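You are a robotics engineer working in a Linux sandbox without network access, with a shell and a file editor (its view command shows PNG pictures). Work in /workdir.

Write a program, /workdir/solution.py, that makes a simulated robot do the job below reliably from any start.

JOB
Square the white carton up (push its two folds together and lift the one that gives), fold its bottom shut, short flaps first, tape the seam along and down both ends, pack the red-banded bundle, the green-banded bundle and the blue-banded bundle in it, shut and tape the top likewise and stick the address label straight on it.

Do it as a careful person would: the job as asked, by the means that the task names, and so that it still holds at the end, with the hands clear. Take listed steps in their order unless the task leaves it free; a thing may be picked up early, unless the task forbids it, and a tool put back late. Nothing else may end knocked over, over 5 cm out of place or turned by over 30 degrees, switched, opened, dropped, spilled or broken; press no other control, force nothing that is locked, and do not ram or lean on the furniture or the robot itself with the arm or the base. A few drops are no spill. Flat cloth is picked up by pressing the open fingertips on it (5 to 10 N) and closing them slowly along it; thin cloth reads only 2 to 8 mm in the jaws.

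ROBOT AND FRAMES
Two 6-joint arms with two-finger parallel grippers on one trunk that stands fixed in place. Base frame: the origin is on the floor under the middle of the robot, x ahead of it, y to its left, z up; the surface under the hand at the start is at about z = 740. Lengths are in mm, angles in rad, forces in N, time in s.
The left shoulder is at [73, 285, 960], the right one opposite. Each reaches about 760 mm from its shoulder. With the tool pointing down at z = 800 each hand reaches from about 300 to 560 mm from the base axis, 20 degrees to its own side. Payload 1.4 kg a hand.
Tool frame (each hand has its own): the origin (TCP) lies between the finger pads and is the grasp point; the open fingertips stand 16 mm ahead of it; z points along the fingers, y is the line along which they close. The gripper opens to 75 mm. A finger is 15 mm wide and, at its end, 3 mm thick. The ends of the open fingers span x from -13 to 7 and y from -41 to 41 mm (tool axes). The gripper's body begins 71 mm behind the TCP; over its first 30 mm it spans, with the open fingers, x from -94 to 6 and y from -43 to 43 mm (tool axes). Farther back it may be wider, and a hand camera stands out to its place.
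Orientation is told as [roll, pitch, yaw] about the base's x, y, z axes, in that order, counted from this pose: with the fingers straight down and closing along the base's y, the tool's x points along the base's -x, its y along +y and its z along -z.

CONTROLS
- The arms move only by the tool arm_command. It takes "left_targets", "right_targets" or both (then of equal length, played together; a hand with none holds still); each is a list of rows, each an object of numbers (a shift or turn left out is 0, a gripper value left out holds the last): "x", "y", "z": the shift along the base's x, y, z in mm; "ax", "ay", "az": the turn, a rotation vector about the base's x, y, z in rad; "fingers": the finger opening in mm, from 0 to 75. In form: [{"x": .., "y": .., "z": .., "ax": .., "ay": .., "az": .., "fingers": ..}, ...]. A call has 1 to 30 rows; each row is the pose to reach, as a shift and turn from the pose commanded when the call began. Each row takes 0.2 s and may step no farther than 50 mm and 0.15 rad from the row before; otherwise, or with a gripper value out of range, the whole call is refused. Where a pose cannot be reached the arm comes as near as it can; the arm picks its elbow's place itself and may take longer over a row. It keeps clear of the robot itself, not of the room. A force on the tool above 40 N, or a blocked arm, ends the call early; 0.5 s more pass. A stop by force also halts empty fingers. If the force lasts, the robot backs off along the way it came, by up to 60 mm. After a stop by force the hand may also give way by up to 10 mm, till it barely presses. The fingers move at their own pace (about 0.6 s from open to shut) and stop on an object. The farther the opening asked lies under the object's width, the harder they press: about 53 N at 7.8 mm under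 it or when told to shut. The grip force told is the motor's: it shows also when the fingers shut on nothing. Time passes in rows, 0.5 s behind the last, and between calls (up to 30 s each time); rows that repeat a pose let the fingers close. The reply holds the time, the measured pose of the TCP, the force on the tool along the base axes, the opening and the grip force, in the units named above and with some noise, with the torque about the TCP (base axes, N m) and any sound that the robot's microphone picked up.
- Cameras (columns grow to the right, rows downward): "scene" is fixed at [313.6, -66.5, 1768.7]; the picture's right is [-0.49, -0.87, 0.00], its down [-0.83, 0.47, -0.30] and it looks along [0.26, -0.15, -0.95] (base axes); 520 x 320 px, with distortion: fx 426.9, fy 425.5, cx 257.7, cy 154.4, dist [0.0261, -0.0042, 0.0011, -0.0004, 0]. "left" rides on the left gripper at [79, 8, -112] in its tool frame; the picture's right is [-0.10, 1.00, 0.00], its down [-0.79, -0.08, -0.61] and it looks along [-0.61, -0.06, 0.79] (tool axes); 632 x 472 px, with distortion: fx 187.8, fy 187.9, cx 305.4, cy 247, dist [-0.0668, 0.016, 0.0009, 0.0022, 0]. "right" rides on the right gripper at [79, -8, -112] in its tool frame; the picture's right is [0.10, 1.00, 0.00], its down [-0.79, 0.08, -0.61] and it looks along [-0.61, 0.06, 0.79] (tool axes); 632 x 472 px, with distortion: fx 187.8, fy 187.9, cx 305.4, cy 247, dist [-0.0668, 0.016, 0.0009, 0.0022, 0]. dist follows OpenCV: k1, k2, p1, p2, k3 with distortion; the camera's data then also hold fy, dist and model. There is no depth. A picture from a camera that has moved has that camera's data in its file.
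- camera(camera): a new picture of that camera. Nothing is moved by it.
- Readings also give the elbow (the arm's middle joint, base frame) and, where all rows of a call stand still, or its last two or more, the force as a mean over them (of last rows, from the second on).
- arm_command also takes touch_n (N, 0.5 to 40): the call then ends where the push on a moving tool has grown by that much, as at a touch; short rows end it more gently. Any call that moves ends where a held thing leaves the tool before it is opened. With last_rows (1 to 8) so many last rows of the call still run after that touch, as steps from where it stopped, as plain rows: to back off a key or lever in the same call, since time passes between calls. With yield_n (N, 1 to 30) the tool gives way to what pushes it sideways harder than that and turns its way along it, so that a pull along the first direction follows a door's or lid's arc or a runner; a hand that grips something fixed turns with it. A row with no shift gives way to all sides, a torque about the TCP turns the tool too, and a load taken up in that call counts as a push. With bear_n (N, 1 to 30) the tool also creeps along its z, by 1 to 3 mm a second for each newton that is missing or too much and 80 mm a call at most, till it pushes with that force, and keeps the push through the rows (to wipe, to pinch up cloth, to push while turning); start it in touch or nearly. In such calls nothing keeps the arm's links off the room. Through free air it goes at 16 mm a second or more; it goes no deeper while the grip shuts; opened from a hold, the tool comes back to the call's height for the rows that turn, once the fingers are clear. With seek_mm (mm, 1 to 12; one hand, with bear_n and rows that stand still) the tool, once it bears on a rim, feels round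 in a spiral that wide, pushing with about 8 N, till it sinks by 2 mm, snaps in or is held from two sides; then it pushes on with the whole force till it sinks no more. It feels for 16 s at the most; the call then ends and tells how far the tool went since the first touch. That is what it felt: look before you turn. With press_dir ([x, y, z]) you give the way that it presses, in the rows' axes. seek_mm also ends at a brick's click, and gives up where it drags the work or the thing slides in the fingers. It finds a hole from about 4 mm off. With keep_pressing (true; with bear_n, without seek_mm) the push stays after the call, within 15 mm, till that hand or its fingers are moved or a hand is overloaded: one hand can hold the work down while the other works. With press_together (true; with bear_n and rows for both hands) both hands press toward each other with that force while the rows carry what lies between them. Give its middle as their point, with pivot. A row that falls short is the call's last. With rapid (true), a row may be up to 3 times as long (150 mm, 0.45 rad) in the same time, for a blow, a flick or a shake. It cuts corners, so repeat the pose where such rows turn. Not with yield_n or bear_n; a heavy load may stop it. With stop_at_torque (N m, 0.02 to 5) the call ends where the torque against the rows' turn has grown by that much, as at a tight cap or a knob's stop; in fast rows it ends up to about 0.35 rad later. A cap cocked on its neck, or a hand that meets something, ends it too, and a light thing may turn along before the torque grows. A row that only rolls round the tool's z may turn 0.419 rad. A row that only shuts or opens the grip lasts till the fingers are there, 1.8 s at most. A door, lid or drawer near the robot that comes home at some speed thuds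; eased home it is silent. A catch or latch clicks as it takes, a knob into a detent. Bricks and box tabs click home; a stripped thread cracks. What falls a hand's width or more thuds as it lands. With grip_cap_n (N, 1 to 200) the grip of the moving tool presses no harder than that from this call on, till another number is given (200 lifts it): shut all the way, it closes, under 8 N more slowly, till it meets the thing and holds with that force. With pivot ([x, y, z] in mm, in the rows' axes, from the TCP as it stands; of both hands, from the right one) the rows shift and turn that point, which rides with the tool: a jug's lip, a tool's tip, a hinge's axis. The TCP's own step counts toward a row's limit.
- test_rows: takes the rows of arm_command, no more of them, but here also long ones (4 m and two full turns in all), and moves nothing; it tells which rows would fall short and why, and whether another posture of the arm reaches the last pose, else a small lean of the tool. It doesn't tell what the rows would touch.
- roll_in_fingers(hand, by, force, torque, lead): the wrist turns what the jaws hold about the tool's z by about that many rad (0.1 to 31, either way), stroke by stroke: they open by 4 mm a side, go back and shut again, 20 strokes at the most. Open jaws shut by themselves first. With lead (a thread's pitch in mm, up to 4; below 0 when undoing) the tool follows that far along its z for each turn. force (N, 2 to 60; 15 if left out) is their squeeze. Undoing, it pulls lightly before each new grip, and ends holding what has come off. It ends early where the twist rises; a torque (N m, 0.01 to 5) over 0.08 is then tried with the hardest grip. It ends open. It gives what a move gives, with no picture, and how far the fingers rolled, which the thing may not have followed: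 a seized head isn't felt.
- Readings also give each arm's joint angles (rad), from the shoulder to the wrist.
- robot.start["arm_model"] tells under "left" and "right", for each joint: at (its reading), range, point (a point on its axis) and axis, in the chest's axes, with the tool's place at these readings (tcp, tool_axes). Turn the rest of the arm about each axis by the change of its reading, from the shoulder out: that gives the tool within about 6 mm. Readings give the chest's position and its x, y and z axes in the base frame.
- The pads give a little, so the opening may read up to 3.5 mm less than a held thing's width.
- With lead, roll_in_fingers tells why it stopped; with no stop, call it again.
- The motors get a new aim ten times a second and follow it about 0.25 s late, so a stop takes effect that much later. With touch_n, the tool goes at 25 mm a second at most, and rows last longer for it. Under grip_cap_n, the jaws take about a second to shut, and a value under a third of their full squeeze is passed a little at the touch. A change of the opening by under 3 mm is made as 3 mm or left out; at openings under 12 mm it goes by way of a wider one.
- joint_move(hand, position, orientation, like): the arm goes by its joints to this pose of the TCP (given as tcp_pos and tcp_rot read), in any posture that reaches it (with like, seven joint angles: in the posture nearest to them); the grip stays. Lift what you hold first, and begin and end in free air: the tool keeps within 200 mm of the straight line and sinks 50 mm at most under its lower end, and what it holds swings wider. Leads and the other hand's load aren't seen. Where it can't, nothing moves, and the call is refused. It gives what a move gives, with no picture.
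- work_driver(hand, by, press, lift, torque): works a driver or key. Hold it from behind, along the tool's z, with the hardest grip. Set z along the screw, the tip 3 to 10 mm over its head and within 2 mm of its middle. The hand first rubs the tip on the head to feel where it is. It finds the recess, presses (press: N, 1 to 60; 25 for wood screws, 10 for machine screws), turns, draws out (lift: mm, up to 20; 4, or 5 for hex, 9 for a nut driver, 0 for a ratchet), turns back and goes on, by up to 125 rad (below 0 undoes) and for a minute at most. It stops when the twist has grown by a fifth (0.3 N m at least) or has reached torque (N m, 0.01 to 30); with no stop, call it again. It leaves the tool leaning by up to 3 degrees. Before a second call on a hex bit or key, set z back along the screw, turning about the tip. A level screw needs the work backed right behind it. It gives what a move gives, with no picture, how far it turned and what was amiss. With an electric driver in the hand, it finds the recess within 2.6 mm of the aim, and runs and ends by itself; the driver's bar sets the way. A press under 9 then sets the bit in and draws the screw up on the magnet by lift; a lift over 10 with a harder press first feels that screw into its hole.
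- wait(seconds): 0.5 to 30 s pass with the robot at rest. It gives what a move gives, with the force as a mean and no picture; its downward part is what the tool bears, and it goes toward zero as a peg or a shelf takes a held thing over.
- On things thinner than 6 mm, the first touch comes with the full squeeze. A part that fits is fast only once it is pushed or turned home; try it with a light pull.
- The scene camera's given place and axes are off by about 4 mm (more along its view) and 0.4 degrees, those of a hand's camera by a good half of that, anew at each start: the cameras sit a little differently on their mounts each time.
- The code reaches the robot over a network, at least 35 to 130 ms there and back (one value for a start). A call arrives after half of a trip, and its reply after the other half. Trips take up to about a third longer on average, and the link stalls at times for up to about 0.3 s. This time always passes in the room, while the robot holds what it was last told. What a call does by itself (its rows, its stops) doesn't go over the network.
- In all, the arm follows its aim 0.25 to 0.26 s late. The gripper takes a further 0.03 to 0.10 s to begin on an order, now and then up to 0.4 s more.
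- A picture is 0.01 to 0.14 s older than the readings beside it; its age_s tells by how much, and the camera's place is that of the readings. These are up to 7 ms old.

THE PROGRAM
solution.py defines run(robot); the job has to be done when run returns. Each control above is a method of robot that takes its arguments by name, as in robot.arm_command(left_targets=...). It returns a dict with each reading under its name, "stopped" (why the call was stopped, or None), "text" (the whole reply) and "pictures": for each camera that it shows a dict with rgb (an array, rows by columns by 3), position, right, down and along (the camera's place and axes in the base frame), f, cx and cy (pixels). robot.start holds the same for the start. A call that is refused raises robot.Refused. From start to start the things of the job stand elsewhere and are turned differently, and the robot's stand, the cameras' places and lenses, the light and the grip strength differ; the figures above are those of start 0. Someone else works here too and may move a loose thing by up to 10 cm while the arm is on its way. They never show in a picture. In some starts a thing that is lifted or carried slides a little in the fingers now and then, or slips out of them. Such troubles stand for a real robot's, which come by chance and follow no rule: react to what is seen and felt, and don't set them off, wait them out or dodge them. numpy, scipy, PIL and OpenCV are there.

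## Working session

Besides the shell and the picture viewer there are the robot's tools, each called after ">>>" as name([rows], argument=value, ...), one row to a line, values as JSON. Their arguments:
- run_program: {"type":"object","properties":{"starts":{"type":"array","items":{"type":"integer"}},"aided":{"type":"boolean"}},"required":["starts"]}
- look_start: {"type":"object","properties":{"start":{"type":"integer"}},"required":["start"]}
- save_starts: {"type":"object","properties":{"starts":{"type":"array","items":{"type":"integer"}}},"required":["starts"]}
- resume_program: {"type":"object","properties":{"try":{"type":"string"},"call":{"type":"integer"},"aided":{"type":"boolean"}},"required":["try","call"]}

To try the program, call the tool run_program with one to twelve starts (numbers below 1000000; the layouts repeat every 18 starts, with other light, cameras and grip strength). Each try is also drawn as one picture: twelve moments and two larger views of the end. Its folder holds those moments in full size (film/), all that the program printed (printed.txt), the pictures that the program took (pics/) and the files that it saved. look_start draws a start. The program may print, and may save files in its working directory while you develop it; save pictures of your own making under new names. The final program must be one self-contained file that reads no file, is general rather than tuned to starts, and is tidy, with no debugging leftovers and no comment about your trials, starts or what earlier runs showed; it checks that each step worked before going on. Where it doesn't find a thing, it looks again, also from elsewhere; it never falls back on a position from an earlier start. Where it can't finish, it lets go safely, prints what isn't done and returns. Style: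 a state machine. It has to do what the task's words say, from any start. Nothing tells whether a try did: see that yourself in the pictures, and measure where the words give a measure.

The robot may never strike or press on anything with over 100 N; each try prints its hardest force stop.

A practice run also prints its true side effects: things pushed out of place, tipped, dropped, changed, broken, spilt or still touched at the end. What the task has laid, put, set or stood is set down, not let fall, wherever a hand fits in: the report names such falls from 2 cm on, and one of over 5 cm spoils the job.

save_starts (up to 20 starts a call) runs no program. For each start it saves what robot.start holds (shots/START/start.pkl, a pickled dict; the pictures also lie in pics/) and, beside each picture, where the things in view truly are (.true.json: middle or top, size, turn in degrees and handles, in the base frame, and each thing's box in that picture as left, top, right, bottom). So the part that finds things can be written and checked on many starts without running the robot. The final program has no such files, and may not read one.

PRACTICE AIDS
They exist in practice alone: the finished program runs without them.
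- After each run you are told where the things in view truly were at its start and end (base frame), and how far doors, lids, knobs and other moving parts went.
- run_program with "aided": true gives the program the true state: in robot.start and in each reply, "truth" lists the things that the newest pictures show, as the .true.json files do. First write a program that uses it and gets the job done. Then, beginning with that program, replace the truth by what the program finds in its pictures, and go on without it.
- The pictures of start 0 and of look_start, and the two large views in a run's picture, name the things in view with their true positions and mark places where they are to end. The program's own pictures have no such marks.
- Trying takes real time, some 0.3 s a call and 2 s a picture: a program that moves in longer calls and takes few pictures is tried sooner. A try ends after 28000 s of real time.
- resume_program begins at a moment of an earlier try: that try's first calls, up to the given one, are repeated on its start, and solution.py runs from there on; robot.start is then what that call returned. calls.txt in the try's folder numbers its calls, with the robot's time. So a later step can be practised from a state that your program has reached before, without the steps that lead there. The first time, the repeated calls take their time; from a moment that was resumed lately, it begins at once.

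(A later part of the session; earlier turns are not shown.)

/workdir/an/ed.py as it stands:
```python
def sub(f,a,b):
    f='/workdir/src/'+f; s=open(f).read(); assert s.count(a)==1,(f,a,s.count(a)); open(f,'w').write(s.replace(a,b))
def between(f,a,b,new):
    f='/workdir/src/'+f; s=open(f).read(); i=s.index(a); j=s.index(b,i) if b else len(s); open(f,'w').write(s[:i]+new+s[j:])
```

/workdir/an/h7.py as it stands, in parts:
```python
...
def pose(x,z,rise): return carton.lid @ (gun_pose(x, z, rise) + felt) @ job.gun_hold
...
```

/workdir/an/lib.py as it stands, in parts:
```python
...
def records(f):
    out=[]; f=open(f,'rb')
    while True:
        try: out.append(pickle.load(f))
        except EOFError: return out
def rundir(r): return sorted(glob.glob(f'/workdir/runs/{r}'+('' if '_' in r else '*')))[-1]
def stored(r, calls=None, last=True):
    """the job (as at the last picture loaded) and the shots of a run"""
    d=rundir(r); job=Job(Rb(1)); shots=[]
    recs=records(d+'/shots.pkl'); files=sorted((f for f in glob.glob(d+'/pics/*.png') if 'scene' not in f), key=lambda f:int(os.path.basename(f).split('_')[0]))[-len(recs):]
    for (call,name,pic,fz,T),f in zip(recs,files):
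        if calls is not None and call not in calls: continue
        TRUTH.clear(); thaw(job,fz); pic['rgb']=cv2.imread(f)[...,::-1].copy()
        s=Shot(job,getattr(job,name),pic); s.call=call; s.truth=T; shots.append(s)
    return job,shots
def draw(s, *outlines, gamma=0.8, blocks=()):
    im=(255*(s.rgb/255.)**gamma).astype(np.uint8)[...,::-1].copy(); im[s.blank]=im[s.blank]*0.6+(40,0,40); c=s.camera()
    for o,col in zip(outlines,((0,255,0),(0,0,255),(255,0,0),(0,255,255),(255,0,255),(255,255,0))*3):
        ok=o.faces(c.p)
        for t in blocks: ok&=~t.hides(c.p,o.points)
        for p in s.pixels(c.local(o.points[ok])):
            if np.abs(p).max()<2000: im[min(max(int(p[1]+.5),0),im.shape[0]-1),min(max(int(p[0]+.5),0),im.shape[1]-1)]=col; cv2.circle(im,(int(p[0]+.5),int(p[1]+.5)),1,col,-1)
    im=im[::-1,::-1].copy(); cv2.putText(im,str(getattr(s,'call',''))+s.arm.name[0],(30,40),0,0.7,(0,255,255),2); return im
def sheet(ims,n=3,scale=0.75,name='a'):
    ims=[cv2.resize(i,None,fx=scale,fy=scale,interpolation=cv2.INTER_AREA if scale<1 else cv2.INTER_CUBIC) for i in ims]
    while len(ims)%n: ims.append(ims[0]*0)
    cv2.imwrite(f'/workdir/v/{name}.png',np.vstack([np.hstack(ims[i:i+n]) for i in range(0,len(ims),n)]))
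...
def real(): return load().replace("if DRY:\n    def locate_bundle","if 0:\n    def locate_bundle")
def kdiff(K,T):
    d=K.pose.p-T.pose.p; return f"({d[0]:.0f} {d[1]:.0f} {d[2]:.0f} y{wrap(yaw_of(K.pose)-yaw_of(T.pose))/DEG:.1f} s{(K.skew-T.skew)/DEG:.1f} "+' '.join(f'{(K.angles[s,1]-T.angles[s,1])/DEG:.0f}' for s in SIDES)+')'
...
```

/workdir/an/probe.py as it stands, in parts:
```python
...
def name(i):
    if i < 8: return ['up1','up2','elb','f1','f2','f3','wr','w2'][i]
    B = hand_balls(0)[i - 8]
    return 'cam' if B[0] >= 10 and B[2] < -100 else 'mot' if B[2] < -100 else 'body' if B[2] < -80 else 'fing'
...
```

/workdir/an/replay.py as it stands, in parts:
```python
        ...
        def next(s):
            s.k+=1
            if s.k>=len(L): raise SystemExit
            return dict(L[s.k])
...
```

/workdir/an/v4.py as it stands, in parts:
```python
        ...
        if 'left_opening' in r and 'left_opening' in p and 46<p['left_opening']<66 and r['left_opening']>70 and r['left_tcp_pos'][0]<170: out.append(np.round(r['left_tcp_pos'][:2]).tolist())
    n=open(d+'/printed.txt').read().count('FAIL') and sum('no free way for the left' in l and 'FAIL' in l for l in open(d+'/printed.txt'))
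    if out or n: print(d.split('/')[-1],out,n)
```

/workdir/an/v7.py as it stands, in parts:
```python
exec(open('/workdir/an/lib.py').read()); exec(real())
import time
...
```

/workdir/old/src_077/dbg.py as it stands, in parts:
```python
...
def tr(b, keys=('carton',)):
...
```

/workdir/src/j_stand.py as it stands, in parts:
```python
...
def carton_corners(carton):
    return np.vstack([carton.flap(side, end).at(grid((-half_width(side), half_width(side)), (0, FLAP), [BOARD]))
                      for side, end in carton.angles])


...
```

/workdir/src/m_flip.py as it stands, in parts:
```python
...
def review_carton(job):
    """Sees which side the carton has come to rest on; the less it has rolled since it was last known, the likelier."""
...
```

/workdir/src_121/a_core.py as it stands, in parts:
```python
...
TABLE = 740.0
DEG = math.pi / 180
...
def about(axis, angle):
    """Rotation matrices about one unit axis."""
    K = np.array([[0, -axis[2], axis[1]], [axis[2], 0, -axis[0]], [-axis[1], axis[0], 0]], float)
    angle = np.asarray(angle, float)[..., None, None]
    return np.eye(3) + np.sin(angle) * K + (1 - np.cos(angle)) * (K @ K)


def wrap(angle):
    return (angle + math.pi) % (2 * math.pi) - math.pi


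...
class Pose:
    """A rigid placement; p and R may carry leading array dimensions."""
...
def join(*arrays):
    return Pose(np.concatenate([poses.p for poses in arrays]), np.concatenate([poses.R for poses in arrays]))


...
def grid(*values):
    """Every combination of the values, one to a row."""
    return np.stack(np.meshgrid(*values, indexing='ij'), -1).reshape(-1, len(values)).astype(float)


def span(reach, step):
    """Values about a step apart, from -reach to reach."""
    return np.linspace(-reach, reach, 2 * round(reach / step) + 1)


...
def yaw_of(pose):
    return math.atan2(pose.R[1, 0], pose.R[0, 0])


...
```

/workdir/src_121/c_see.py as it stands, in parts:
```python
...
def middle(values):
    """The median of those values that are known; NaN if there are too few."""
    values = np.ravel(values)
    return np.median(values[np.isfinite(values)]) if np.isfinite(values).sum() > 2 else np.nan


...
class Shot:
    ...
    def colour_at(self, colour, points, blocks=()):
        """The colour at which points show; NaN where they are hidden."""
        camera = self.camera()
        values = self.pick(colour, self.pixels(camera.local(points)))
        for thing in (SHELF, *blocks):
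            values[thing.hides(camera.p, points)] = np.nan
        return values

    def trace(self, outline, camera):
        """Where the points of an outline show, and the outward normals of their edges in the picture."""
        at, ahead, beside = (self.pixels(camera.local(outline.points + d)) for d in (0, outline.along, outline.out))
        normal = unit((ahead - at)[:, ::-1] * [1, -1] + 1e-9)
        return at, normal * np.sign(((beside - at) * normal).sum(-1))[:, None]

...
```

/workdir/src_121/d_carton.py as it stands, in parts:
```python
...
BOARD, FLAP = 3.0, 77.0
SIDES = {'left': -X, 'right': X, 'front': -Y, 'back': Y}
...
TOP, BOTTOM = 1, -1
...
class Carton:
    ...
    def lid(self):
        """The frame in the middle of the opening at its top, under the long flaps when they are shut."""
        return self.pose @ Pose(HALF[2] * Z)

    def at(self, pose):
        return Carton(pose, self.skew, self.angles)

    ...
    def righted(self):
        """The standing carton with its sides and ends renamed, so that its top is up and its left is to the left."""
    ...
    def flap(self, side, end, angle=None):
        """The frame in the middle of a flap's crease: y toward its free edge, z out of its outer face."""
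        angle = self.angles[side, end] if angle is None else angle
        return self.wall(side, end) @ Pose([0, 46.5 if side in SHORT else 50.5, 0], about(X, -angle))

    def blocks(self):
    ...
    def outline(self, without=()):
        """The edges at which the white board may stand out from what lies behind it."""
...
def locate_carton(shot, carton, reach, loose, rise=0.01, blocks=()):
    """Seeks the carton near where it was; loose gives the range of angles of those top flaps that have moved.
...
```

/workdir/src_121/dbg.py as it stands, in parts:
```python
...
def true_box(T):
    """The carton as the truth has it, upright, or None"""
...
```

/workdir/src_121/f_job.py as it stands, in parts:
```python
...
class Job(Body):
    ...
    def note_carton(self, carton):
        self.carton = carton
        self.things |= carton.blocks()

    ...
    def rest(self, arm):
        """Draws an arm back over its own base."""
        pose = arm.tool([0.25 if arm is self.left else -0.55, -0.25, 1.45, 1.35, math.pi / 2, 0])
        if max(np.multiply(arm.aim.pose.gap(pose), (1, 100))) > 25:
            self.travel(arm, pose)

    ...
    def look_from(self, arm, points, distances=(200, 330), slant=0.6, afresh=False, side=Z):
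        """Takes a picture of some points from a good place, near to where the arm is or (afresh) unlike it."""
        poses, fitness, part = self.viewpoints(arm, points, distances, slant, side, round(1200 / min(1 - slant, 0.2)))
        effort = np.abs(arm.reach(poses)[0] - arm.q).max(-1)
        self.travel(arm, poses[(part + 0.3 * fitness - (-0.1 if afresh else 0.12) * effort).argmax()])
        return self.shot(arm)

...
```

```bash
cd /workdir; cat > an/v8.py <<'EOF'
exec(open('/workdir/an/lib.py').read()); exec(real())
import re
ims=[]
for r in sys.argv[1:]:
    txt=open(rundir(r)+'/printed.txt').read()
    for c in [int(m) for m in re.findall(r'\[(\d+)\] review \[',txt)]:
        calls=[x[0] for x in records(rundir(r)+'/shots.pkl') if x[0]<=c][-2:]
        job,shots=stored(r,calls)
        if not job.seams: continue
        T=true_box(shots[-1].truth); out=[]; K=job.carton.righted()
        others = [thing for name, thing in job.things.items() if not name.startswith(('carton', 'wall'))]
        for s in shots:
            f,p=locate_carton(s,K,45,{},0.01,others)
            w=s.colour_at(whiteness,f.lid.at(grid(span(90,15),span(55,11),[0])),f.blocks().values())
            o=[s.colour_at(whiteness,f.flap(side,TOP).at(grid(span(60,15),(20,40,60),[BOARD+6])),f.blocks().values()) for side in SIDES]
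            wa=s.colour_at(warmth,f.lid.at(grid(span(90,15),span(55,11),[0])),f.blocks().values())
            out.append(f"{kdiff(f,T).split(' s')[0]}) {p:.2f} in {middle(w):.2f} warm {middle(wa):.2f}")
            if r[-3:]=='165': ims.append(draw(s,f.outline(),blocks=f.blocks().values()))
        print(r[-3:],c,round(T.pose.p[2]),' | '.join(out),flush=True)
if ims: sheet(ims[:4],2,0.7)
EOF
(timeout 500 python3 an/v8.py 121_start165 120_start149 120_start147 120_start148 120_start144 120_start158 > /tmp/o1 2>&1 &  timeout 500 python3 an/v8.py 121_start170 121_start172 121_start177 121_start173 120_start151 120_start156 121_start163 121_start178 > /tmp/o2 2>&1; wait); cat /tmp/o1 /tmp/o2 | cut -c1-150
```

```text
165 381 793 (-14 -2 0 y0.4) 0.72 in 0.89 warm 0.03 | (-12 -4 0 y0.3) 0.69 in 0.84 warm 0.04
165 403 866 (-3 4 -72 y-10.2) 0.07 in 0.58 warm 0.82 | (-11 -3 -72 y0.1) 0.25 in 1.45 warm 0.30
165 426 793 (-15 -2 0 y0.1) 0.70 in 0.88 warm 0.04 | (-22 -0 0 y-1.5) 0.34 in 0.94 warm 0.03
149 405 793 (5 -4 0 y-0.2) 0.79 in 1.33 warm 0.01 | (5 -5 0 y-0.5) 0.90 in 1.38 warm 0.04
149 424 819 (-26 -16 -25 y168.4) 0.13 in 2.26 warm -0.01 | (-21 -12 -25 y161.2) 0.10 in 2.74 warm -0.01
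149 446 793 (3 -6 0 y-0.6) 0.64 in 1.40 warm -0.00 | (7 -8 0 y-0.8) 0.76 in 1.41 warm 0.00
147 496 793 (-18 -4 0 y-0.2) 0.66 in 1.08 warm 0.08 | (-16 -2 0 y-0.1) 0.76 in 1.28 warm 0.08
148 409 793 (1 -1 0 y0.3) 0.74 in 1.08 warm 0.16 | (0 -0 0 y0.4) 0.73 in 1.29 warm 0.16
144 426 793 (-10 1 0 y0.3) 0.70 in 1.36 warm -0.06 | (-10 1 0 y-0.1) 0.67 in 1.15 warm -0.06
158 518 793 (-3 -1 0 y-0.1) 0.50 in 0.99 warm 0.04 | (0 12 0 y-0.2) 0.50 in 1.03 warm 0.04
170 483 793 (7 18 0 y-0.1) 0.26 in 1.48 warm 0.10 | (2 -6 0 y0.4) 0.62 in 1.33 warm 0.09
172 383 793 (9 8 0 y-5.3) 0.04 in 1.10 warm 0.08 | (-6 0 0 y-0.2) 0.78 in 1.05 warm 0.08
177 441 793 (-9 1 0 y-0.4) 0.66 in 0.90 warm 0.17 | (-9 -1 0 y0.2) 0.61 in 0.83 warm 0.15
173 475 793 (-8 -1 0 y0.3) 0.74 in 1.21 warm 0.04 | (-10 2 0 y0.1) 0.69 in 1.18 warm 0.05
151 402 793 (1 9 0 y0.6) 0.48 in 0.81 warm 0.13 | (1 3 0 y0.4) 0.86 in 0.86 warm 0.13
156 401 793 (-8 -5 0 y0.0) 0.67 in 0.89 warm 0.14 | (-8 -4 0 y-0.3) 0.78 in 0.91 warm 0.16
163 374 793 (-0 3 0 y0.1) 0.70 in 0.97 warm 0.11 | (-1 1 0 y0.2) 0.60 in 1.02 warm 0.11
178 467 793 (-0 0 0 y-0.1) 0.73 in 0.97 warm 0.17 | (-0 1 0 y0.1) 0.71 in 1.11 warm 0.16
```

View /workdir/v/a.png

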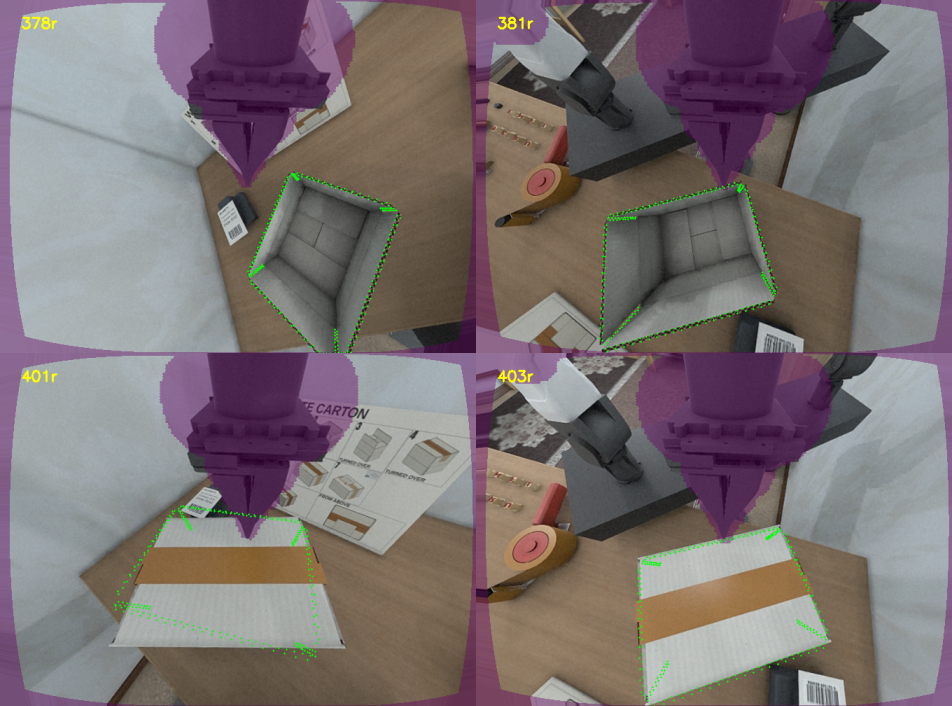

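```bash
cd /workdir; cat > an/e22.py <<'EOF'
exec(open('/workdir/an/ed.py').read())
between('m_flip.py','def review_carton(job):',None,'''def review_carton(job):
    """Sees which side the carton has come to rest on; the less it has rolled since it was last known, the likelier."""
    def rated(pose, doubt):
        guess = job.carton.at(pose + (TABLE - carton_corners(job.carton.at(pose))[:, 2].min()) * Z)
        fits = (locate_carton(shot, guess, reach, {}) for shot in shots for reach in (34, 130))
        found = max(fits, key=lambda one: one[1])[0]
        return sum(locate_carton(shot, found, 24, {})[1] for shot in shots) - doubt, found

    job.rest(job.left)
    shots = [job.look_from(job.right, carton_corners(job.carton), (260, 380), 0.75, afresh) for afresh in (False, True)]
    roll, options = math.atan2(*job.carton.pose.R[2, 1:]), []
    for yaw, quarters in grid([0] if job.seams else (0, -60, 60), range(4 if job.seams else 2)):
        rolled = wrap(quarters * math.pi / 2 - wrap(4 * roll) / 4)
        pose = Pose(job.carton.pose.p, about(Z, yaw_of(job.carton.pose) + yaw * DEG) @ about(X, roll + rolled))
        options.append(rated(pose, min(0.2 * rolled ** 2, 0.5) + abs(yaw) / 250))
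    score, carton = max(options, key=lambda option: option[0])
    for axis, tilt in product((X, Y), (-13, -7, 7, 13)) if score < 1 and not job.seams else ():     # it may stand on a thing
        options.append(rated(carton.pose @ Pose(R=about(axis, tilt * DEG)), 0.25))
    carton = max(options, key=lambda option: option[0])[1]
    job.trace('review', np.round([option[0] for option in options], 2))
    upright = abs(carton.pose.R[2, 2]) > 0.5
    job.note_carton(carton.righted() if upright else carton)
    if job.seams and not (upright and job.carton.taped):
        return turn_over
    return line_up if upright else stand_up
''')
EOF
python3 an/e22.py; cat > an/v9.py <<'EOF'
exec(open('/workdir/an/lib.py').read()); exec(real())
import re,time
for r in sys.argv[1:]:
    txt=open(rundir(r)+'/printed.txt').read()
    for c in [int(m) for m in re.findall(r'\[(\d+)\] review \[',txt)]:
        calls=[x[0] for x in records(rundir(r)+'/shots.pkl') if x[0]<=c][-2:]
        job,shots=stored(r,calls); T=true_box(shots[-1].truth); tr=[]
        it=iter(shots); job.look_from=lambda *a,**k: next(it); job.rest=lambda a: None; job.trace=lambda *a: tr.append(a[1])
        t=time.time(); n=review_carton(job).__name__
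        print(r[-3:],c,tr[0],n,np.round(job.carton.pose.p-T.pose.p),np.round(job.carton.pose.R[2],2),round(time.time()-t),flush=True)
EOF
(timeout 500 python3 an/v9.py 121_start165 120_start149 120_start147 120_start148 120_start144 120_start158 121_start171 120_start150 > /tmp/o1 2>&1 &  timeout 500 python3 an/v9.py 121_start170 121_start172 121_start177 120_start151 120_start156 121_start168 120_start152  > /tmp/o2 2>&1; wait); cat /tmp/o1 /tmp/o2 | cut -c1-170
```

```text
165 381 [ 1.16 -0.49  0.7  -0.49] line_up [-13.  -2.   0.] [ 0. -0.  1.] 7
165 403 [ 0.3  -0.49  0.93 -0.49] turn_over [-15.  -2.   2.] [0. 0. 1.] 8
165 426 [ 1.09 -0.49  0.42 -0.49] line_up [-14.  -2.   0.] [ 0. -0.  1.] 8
149 405 [1.16 0.27 0.54 0.75] line_up [ 7. -4.  0.] [ 0. -0.  1.] 8
149 424 [0.34 1.39 0.47 0.21] turn_over [ 7. -7. -1.] [ 0. -1. -0.] 7
149 446 [1.08 0.16 0.49 0.24] line_up [ 7. -6.  0.] [ 0. -0.  1.] 8
147 496 [ 1.04 -0.49  0.77 -0.49] line_up [-15.  -3.   0.] [ 0. -0.  1.] 7
148 409 [ 0.93 -0.49  0.61 -0.49] line_up [ 2. -0.  0.] [ 0. -0.  1.] 8
144 426 [ 1.09 -0.1   0.26 -0.49] line_up [-12.   2.   0.] [ 0. -0.  1.] 9
158 518 [ 0.91 -0.49  0.48 -0.49] line_up [-1.  3.  0.] [ 0. -0.  1.] 8
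171 391 [1.25 0.11 0.42 0.31] line_up [-6. -6.  0.] [ 0. -0.  1.] 8
150 442 [1.13 0.33 0.38 0.42] line_up [ 1. -3.  0.] [ 0. -0.  1.] 9
170 483 [ 1.   -0.49  0.48 -0.49] line_up [ 3. -5.  0.] [ 0. -0.  1.] 7
172 383 [ 0.99 -0.11  0.37  0.  ] line_up [-7. -0.  0.] [ 0. -0.  1.] 8
177 441 [1.08 0.58 0.47 0.33] line_up [-8. -2.  0.] [ 0. -0.  1.] 8
151 402 [0.9  0.34 0.43 0.53] line_up [3. 3. 0.] [ 0. -0.  1.] 8
156 401 [1.31 0.26 0.25 0.6 ] line_up [-7. -4.  0.] [ 0. -0.  1.] 7
168 263 [ 1.09 -0.31  0.11 -0.57  0.23 -0.44] stand_up [ -7. -15.   1.] [ 0. -1.  0.] 46
168 300 [ 0.52 -0.11  0.11 -0.35  0.12 -0.48  0.16  0.19  0.69  1.    0.28  0.28  0.33  0.27] line_up [-0. -2. -0.] [0.   0.22 0.97] 111
152 200 [ 1.24 -0.29  0.22 -0.39  0.22 -0.52] stand_up [ -4. -12.  -1.] [ 0. -1.  0.] 42
152 542 [ 0.53  0.09  0.04 -0.28  0.29 -0.73  0.32  0.45  0.34  0.22  0.2   0.08  0.22  0.15] line_up [-10. -10.   2.] [0. 0. 1.] 28
```

```bash
cd /workdir; ls; cat mk.sh; cat go.sh; cat src/e4.py; wc -l src/*.py
```

```text
__pycache__
an
crop.py
dev
dry.py
f.sh
film.py
go.sh
kin0.py
lg.py
mk.py
mk.sh
old
p.sh
p2.sh
p3.sh
pics
pr.sh
runs
shots
show.py
solution.py
src
src_120
src_121
start0
t.sh
v
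#!/bin/bash
python3 /workdir/mk.py "$@"
#!/bin/bash
# go.sh eN.py RUN CALL : build and dry-run
cd /workdir; ./mk.sh $1 $2 $3 && timeout 550 python3 dry.py $2 $3 2>&1 | cut -c1-180 | grep -v '^ *$' | tail -${4:-12}
./mk.sh $1
MOST_FAILS = 4
traced('sight_carton', lambda r, job, s, *a, **k: f'{s.call}{s.arm.name[0]} {r and kdiff(r, true_box(s.truth))}')
traced('find_carton', lambda r, job, *a, **k: kdiff(r, true_box(now(job))))
def true_gun(T): return true_pose_of('red tape gun', T) @ Pose([31.4, 6.2, 29])
traced('locate', lambda r, shots, o, *a, **k: f"{shots[0].call} {r[1]:.2f} " + (f"{off(r[0], true_gun(shots[0].truth))} z{r[0].p[2] - GUN_HEIGHT:.0f}" if o is GUN and 'red tape gun' in shots[0].truth else
       f"{off(r[0], true_pose_of('address label', shots[0].truth), 180)} z{r[0].p[2] - shots[0].truth['address label']['centre'][2]:.0f}" if o is LABEL and 'address label' in shots[0].truth else ''))
def main(job):
    work(job, globals()[FIRST] if STATE else survey)
UNTIL = ()
if DRY:
    def check_tape(job): job.seams += 1; return return_gun if job.carton.taped else turn_over
    def lid_gapes(job, taped): return False
   358 src/a_core.py
   340 src/b_body.py
   286 src/c_see.py
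   159 src/d_carton.py
   157 src/dbg.py
    16 src/e1.py
     7 src/e2.py
    19 src/e3.py
    12 src/e4.py
    23 src/e5.py
    45 src/e6.py
    81 src/e_things.py
   119 src/f_job.py
   119 src/g_survey.py
   287 src/h_bundles.py
   152 src/i_open.py
   219 src/j_stand.py
   189 src/k_shut.py
   210 src/l_gun.py
   201 src/l_tape.py
   142 src/m_flip.py
    68 src/n_pack.py
   229 src/o_label.py
    99 src/w_run.py
  3537 total
```

```bash
cd /workdir; cat src/w_run.py; cat src/dbg.py
```

```text
# ---------------------------------------------------------------- the state machine

PATIENCE, MOST_VISITS = 5, 25
AFTER_FAILURE = {square_up: place_flat, stand_up: review_carton, line_up: review_carton, fold_short: spread,
                 fold_long: review_flaps, swing: review_flaps, take_gun: review_flaps, tape: check_tape,
                 put_gun_down: check_tape, check_tape: review_flaps, turn_over: review_carton, pack: line_up,
                 take_label: reach_label, stick_label: review_label}     # other states are tried again


def ease_off(job, arm):
    job.move(arm, arm.true_pose())


def put_back(job, arm):
    """Lays what a hand holds where it came from."""
    if arm.held and job.taken == 'gun':
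        put_gun_down(job)
    elif arm.held and job.taken == 'carton':
        set_carton_down(job, arm, job.carton.pose)
    elif arm.held:
        colour = job.taken.split()[-1]
        lay_bundle(job, arm, colour, arm.grasp, job.bundles[colour])


def set_down(job, arm):
    """Lowers what a hand still holds till it rests on what is below, and opens the fingers."""
    if arm.held:
        centres, radii = arm.balls(arm.q)
        job.shift(arm, (TABLE - (centres[:, 2] - radii).min()) * Z, touch_n=8)
        job.grip(arm, 75)
        job.shift(arm, 50 * Z)


def stow(job, arm):
    """Empties a hand and rests the arm; if no way is found, it is drawn back along its fingers and up."""
    try:
        put_back(job, arm)
        job.rest(arm)
    except Failed:
        job.shift(arm, -30 * arm.aim.pose.R[:, 2], touch_n=20)
        job.shift(arm, 90 * Z, touch_n=20)


def let_go(job, arms):
    """Ends all pushing, lays down what is held, and draws the arms back; an empty one first, else the higher."""
    arms = sorted(arms, key=lambda arm: (arm.held, -arm.read.p[2]))
    for act in (ease_off, stow, stow, set_down, Job.rest):
        for arm in arms:
            with suppress(Exception):
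                act(job, arm)


def report(job):
    steps = {'squaring the carton up': job.carton, 'shutting and taping its bottom': job.seams > 0,
             **{f'packing the {colour}-banded bundle': colour in job.packed for colour in BANDS},
             'shutting and taping its top': job.seams > 1, 'sticking the label on': job.label_place}
    undone = [name for name, done in steps.items() if not done]
    print('Not done: ' + ', '.join(undone) if undone else 'The carton is packed, taped and labelled.')


def enter(job, state):
    return state(job)


def recover(job, state):
    """Lets go as far as is needed after a state has failed, and gives the state in which that can be made good."""
    if state is take_gun and holds_lid(job):
        let_go(job, [job.right])
        return take_gun
    if not job.label_hold:
        let_go(job, job.arms)
    return AFTER_FAILURE.get(state, state)


def work(job, state):
    """Each state does one step, checks it, and gives the next."""
    failures = Counter()
    while state and job.visits[state] < MOST_VISITS:
        job.visits[state] += 1
        try:
            failures[state], state = 0, enter(job, state)
        except Exception as reason:
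            print(f'{state.__name__}: {reason}')
            failures[state] += 1
            if failures[state] <= PATIENCE:
                state = recover(job, state)
            elif state is return_gun:
                let_go(job, job.arms)
                state = reach_label
            else:
                break
    let_go(job, job.arms)
    report(job)


def run(robot):
    work(Job(robot), survey)


import pickle, time, os, base64, zlib
np.set_printoptions(precision=2, suppress=True, linewidth=200)
TRUTH, BASE, STATE, DRY = {}, 0, None, 'DRY' in os.environ
def keep(name, what):
    with open(name, 'ab') as f: pickle.dump(what, f)
_note = Body.note
def note(self, reply):
    self.reply = reply; self.calls = getattr(self, 'calls', BASE - 1) + 1
    keep('log.pkl', {k: v for k, v in reply.items() if k not in ('pictures', 'arm_model')})
    for t in reply.get('truth') or []: TRUTH[t['name']] = t
    if reply.get('stopped'): print("STOP", self.calls, reply['stopped'][:150])
    for k in reply:
        if 'out of reach' in k: print("SHORT", self.calls, k[:5], reply[k])
    for l in reply.get('text', '').split('\n'):
        if 'leant' in l: print("LEAN", self.calls, l[4:9], l.split(',')[-1], l[10:18])
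    if reply.get('heard', 'rip').replace('rip', '').strip(', '): print("HEARD", self.calls, reply['heard'])
    _note(self, reply)
    for a in self.arms if getattr(self, 'things', None) and self.left.q is not None and self.right.q is not None else ():
        c, r = a.balls(a.q, a.opening)
        for n in ('wall', 'leaflet', 'feeder head'):
            d = (self.things[n].distance(c) - r).min() if n in self.things else 99
            if d < 2 and NEAR.get((a.name, n)) != round(d): print('NEAR', self.calls, a.name, n, round(d)); NEAR[a.name, n] = round(d)
    return reply
NEAR = {}
Body.note = note
def plain(o, top=False):
    if isinstance(o, Arm) and not top: return ('@arm', o.name)
    if isinstance(o, (Body, np.random.Generator, Shot)) and not top: return ('@body',)
    if callable(o): return ('@f', o.__name__)
    if type(o).__name__ in globals() and hasattr(o, '__dict__') and isinstance(globals()[type(o).__name__], type):
        return ('@', type(o).__name__, {k: plain(v) for k, v in o.__dict__.items() if k not in ('robot', 'reply', 'random', 'calls')})
    if isinstance(o, dict): return ('@d', [(plain(k), plain(v)) for k, v in o.items()])
    if isinstance(o, list): return [plain(v) for v in o]
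    if isinstance(o, tuple): return ('@t', [plain(v) for v in o])
    return o
def unplain(o, b):
    if isinstance(o, list): return [unplain(v, b) for v in o]
    if not isinstance(o, tuple): return o
    if o[0] == '@arm': return getattr(b, o[1])
    if o[0] == '@body': return None
    if o[0] == '@f': return globals()[o[1]]
    if o[0] == '@t': return tuple(unplain(v, b) for v in o[1])
    if o[0] == '@d': return {unplain(k, b): unplain(v, b) for k, v in o[1]}
    c = globals()[o[1]]; x = c.__new__(c); x.__dict__.update({k: unplain(v, b) for k, v in o[2].items()}); return x
def frozen(b): return dict(arms=[plain(a, True) for a in b.arms], job=plain(b, True), truth=dict(TRUTH))
def thaw(b, s):
    for a, d in zip(b.arms, s['arms']): a.__dict__.update(unplain(d, b).__dict__)
    b.__dict__.update(unplain(s['job'], b).__dict__); TRUTH.update({**s['truth'], **TRUTH})
def dump(b, tag=None): keep('state.pkl', (b.calls, tag, pickle.dumps(frozen(b))))
def restore(b):
    thaw(b, pickle.loads(zlib.decompress(base64.b64decode(STATE))))
    if DRY: b.robot.P = {a.name: (a.sent.p, a.sent.R) for a in b.arms}
_shot = Job.shot
def shot_(self, arm):
    s = _shot(self, arm); s.call = self.calls; s.truth = {t['name']: t for t in self.reply.get('truth') or []}
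    pic = {k: v for k, v in self.reply['pictures'][arm.name].items() if k != 'rgb'}
    keep('shots.pkl', (self.calls, arm.name, pic, frozen(self), s.truth)); return s
Job.shot = shot_
def true_flat(T=None):
    T = T or TRUTH; lw, bw = T['white carton left wall'], T['white carton back wall']
    x = unit((np.array(bw['pivot']) - lw['pivot']) * [1, 1, 0]); c = np.array(bw['pivot']) - 185.3 * x
    return flat_pose(c[0], c[1], math.atan2(x[1], x[0]))
def true_pose_of(name, T=None):
    t = (T or TRUTH)[name]; return flat_pose(*t['centre'][:2], t['yaw'] * DEG)
def off(A, B, turn_=360):
    return '(%.0f %.0f %.1f)' % (*(A.p - B.p)[:2], ((yaw_of(A) - yaw_of(B)) / DEG + turn_ / 2) % turn_ - turn_ / 2)
def why(b, arm, pose, **kw):
    q, room = arm.reach(pose); out = {'room': round(float(room), 2)}
    names = list(b.things) + ['arm']
    for n in names:
        c = float(b.clearance(arm, q, ignore=tuple(m for m in names if m != n), touching=True, **kw))
        base = float(b.clearance(arm, q, ignore=tuple(names), touching=True, **kw))
        if c < base - 1e-6 and c < 20: out[n] = round(c)
    out['base'] = round(base); print('why', arm.name, out, np.round(q, 2))
def true_box(T):
    """The carton as the truth has it, upright, or None"""
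    K = Carton(Pose()); A, B = [], []
    th = [t['now'] if 'back' not in n else 180 - t['now'] for U in (T, TRUTH) for n, t in U.items() if 'wall' in n and 'now' in t]
    if not th: return None
    K.skew = (90 - th[0]) * DEG
    for side in SIDES:
        ts = {'front': 'back', 'back': 'front'}.get(side, side); t = T.get(f'white carton {ts} wall')
        if t: A.append(K.wall(side).at([0, 0, 1.5])); B.append(t['centre'])
        for end, e in ((1, 'top'), (-1, 'bottom')):
            n = f'white carton {ts} {e} flap'; t = T.get(n) or TRUTH.get(n)
            if t: K.angles[side, end] = t['now'] * DEG
            if n in T: A.append(K.flap(side, end).at([0, 38.5, 1.5])); B.append(t['centre'])
    if len(A) < 3: return None
    A, B = np.array(A), np.array(B); R = Rotation.align_vectors(B - B.mean(0), A - A.mean(0))[0].as_matrix()
    K.pose = Pose(B.mean(0) - R @ A.mean(0), R); fit_ = np.abs(K.pose.at(A) - B).max()
    if abs(R[2, 2]) > 0.7: K = K.righted()
    K.fit = fit_; K.n = len(A); return K
def box_text(K):
    if K is None: return 'no box'
    P = K.pose; fl = ' '.join(f"{s[0].upper()}{a / DEG:.0f}" for (s, e), a in K.angles.items() if e > 0) + ''.join(f" {s[0]}{a / DEG:.0f}" for (s, e), a in K.angles.items() if e < 0 and 3 < abs(a / DEG) < 86)
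    return f"{np.round(P.p)} yaw {yaw_of(P) / DEG:.0f} {'' if P.R[2, 2] > 0.9995 else np.round(P.R[2], 2)} th {90 - K.skew / DEG:.0f} {fl}" + (f" fit {K.fit:.0f}" if getattr(K, 'fit', 0) > 4 else '')
def kdiff(K, T):
    if T is None: return '?'
    d = K.pose.p - T.pose.p
    return f"({d[0]:.0f} {d[1]:.0f} {d[2]:.0f} y{wrap(yaw_of(K.pose) - yaw_of(T.pose)) / DEG:.1f} s{(K.skew - T.skew) / DEG:.0f} " + ' '.join(f'{(K.angles[s, 1] - T.angles[s, 1]) / DEG:.0f}' for s in SIDES) + ')'
def now(b): return {t['name']: t for t in b.reply.get('truth') or []}
def show_box(b, tag=''): print(f"[{b.calls}] {tag} {box_text(true_box(now(b)))}")
def brief(b, arm, F=None, point=TIP):
    F = F or Pose(); p = arm.true_pose()
    print(f"   {arm.name[0]} {np.round(F.local(p.at(point)))} off{np.round((p.at(point) - arm.aim.pose.at(point)) @ F.R)} F{np.round(-arm.force @ F.R)}")
UNTIL = ()
def enter(job, state):
    dump(job, state.__name__); print(f'[{job.calls}] ->', state.__name__, f"t={job.reply.get('t', 0):.0f} real={time.time() - T0:.0f}")
    if state.__name__ in UNTIL: raise Halt()
    try: return state(job)
    except Exception as e:
        import traceback; print('  FAIL', job.calls, type(e).__name__, e, 'at:', ' < '.join(f'{t.name}:{t.lineno}' for t in traceback.extract_tb(__import__('sys').exc_info()[2])[1:5]))
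        FAILS.append(state)
        if len(FAILS) > MOST_FAILS: raise Halt()
        raise
class Halt(BaseException): pass
FAILS, MOST_FAILS = [], 0
T0 = time.time()
def resumed(robot):
    job = Job(robot)
    if STATE: restore(job)
    for a in job.arms: a.__dict__.setdefault('held', 0.0)
    job.__dict__.setdefault('packed', []); job.visits = Counter()
    if getattr(job, 'gun_hold', None): job.right.grasp, job.taken = job.gun_hold, 'gun'
    if 'label feeder' in job.things: job.forget('label'); job.note_label(job.label)
    return job
def traced(name, text):
    f = globals()[name]
    def g(*a, **k):
        r = f(*a, **k); print('  ', name, text(r, *a, **k)); return r
    g.__name__ = name; globals()[name] = g
def bundle_off(c, P): return 'None' if not P else off(P, true_pose_of(c + '-banded bundle'), 180) if c + '-banded bundle' in TRUTH else '?'
if DRY:
    def locate_bundle(shots, colour, pose, reach, **k): return pose
    def locate(shots, outline, pose, *a, **k): return pose, 1.0
    def locate_carton(shot, carton, *a, **k): return carton, 1.0
    def locate_held(shot, outline, hold, doubt, arm=None, reach=0): return hold + 0
    def locate_label(shots, pose, reach): return pose
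    def fit_carton(shot, carton, *a, **k): return carton, 1.0
def trace(self, *tag):
    K = true_box(now(self)); R = (K or Carton(Pose())).pose.R
    print(f"   [{self.calls}]", *tag, '|', box_text(K), '|', *[a.name[0] + ','.join(f'{v:.0f}' for v in lag(a) @ R) for a in self.arms], *label_text(now(self), K))
def label_text(T, K):
    t = T.get('address label')
    if not t or not K or norm((np.array(t['centre']) - K.pose.p)[:2]) > 110: return []
    return ['| label', np.round(K.lid.local(t['centre'])), round((t['yaw'] - yaw_of(K.pose) / DEG) % 180 - 90), t.get('tilt')]
Job.trace = trace
def run(robot):
    job = resumed(robot)
    try: main(job)
    except Halt: pass
    finally: dump(job, 'end'); print('end', job.calls); print(' ' * 2500)
if DRY:
    _tp = Arm.true_pose
    Arm.true_pose = lambda self, bent=None, errors=None: self.aim.pose if bent is None and self.aim else _tp(self, bent, errors)
```

```bash
cd /workdir; sed -i 's/^MOST_FAILS = 4/MOST_FAILS = 12/' src/e4.py; cat >> src/e4.py <<'EOF'
    def locate_tipped(*a, **k): return None
EOF
cat mk.py; time ./go.sh e4.py 118_start141 69 25
```

```text
"""mk.py [eN.py|final] [RUN CALL]: builds solution.py, with the state of an earlier run at a call"""
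import sys,glob,pickle,zlib,base64,py_compile,os
os.chdir('/workdir/src'); a=sys.argv[1:]
files=sorted(glob.glob('[a-w]_*.py'))
if a[0]!='final': files+=['dbg.py']+sorted(glob.glob('x_*.py'))+[a[0]]
s=''.join(open(f).read() for f in files)
if a[0]=='final':
    s=''.join(l for l in s.splitlines(True) if '.trace(' not in l or 'shot.trace' in l or 'self.trace(outline' in l)
    s=s.replace('def enter(job, state):\n    return state(job)\n\n\n','').replace('enter(job, state)','state(job)')
if len(a)>1:
    d=sorted(glob.glob(f'/workdir/runs/{a[1]}'+('' if '_' in a[1] else '*')))[-1]; n=int(a[2]); best=None; s+=f'\nBASE = {n}\n'
    f=open(d+'/state.pkl','rb')
    while True:
        try: k,tag,v=pickle.load(f)
        except EOFError: break
        if k<=n and tag!='end': best=(k,tag,v)
    print('state of call',best[:2]); s+=f'FIRST = {best[1]!r}\n'; s+=f'STATE = {base64.b64encode(zlib.compress(best[2]))!r}\n'
open('../solution.py','w').write(s); py_compile.compile('../solution.py',doraise=True)
state of call (68, 'shelve')
   [573] 2 8.0 | [ 293. -336.  747.] yaw -135 [ 0. -1.  0.] th 2 L0 R0 F0 B0 | l0,0,0 r0,0,0
   [574] 3 8.0 | [ 293. -336.  747.] yaw -135 [ 0. -1.  0.] th 2 L0 R0 F0 B0 | l0,0,0 r0,0,0
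   [575] 3 0 | [ 293. -336.  747.] yaw -135 [ 0. -1.  0.] th 2 L0 R0 F0 B0 | l0,0,0 r0,0,0
   [576] 3 0 | [ 293. -336.  747.] yaw -135 [ 0. -1.  0.] th 2 L0 R0 F0 B0 | l0,0,0 r0,0,0
[576] -> reach_label t=145 real=70
   sight_carton 581r (129 62 47 y43.1 s-83 90 90 90 90)
   sight_carton 583r (129 62 47 y43.1 s-83 90 90 90 90)
   find_carton (129 62 47 y43.1 s-83 90 90 90 90)
[583] -> take_label t=145 real=71
   [583] 0.7891666666666668 left [  3. -59.   0.] [ 0.  0. -1.] 15 | [ 293. -336.  747.] yaw -135 [ 0. -1.  0.] th 2 L0 R0 F0 B0 | l0,0,0 r0,0,0
   locate 586 1.00 (-18 -2 -0.7) z-0
[590] -> stick_label t=145 real=72
   sight_carton 593r (129 62 47 y43.1 s-83 90 90 90 90)
   [593] aim True (array([0., 0., 0.]), array([0., 0., 0.])) | [ 293. -336.  747.] yaw -135 [ 0. -1.  0.] th 2 L0 R0 F0 B0 | l0,0,0 r0,0,0
   [594] laid 0.733730495604236 [ 0.03  0.1  -1.  ] | [ 293. -336.  747.] yaw -135 [ 0. -1.  0.] th 2 L0 R0 F0 B0 | l0,0,0 r0,0,0
   [598] released | [ 293. -336.  747.] yaw -135 [ 0. -1.  0.] th 2 L0 R0 F0 B0 | l0,0,0 r0,0,0
[599] -> press_label t=145 real=72
   sight_carton 602r (129 62 47 y43.1 s-83 90 90 90 90)
   locate 602 1.00 (-235 -128 -47.0) z32
   [602] label 1.0 [  0. -31.   3.] -90.0 | [ 293. -336.  747.] yaw -135 [ 0. -1.  0.] th 2 L0 R0 F0 B0 | l0,0,0 r0,0,0
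   sight_carton 614r (129 62 47 y43.1 s-83 90 90 90 90)
   locate 614 1.00 (-235 -128 -47.0) z32
   [614] label 1.0 [  0. -31.   3.] -90.0 | [ 293. -336.  747.] yaw -135 [ 0. -1.  0.] th 2 L0 R0 F0 B0 | l0,0,0 r0,0,0
The carton is packed, taped and labelled.
end 617
real	1m14.942s
user	1m21.008s
sys	0m2.144s
```

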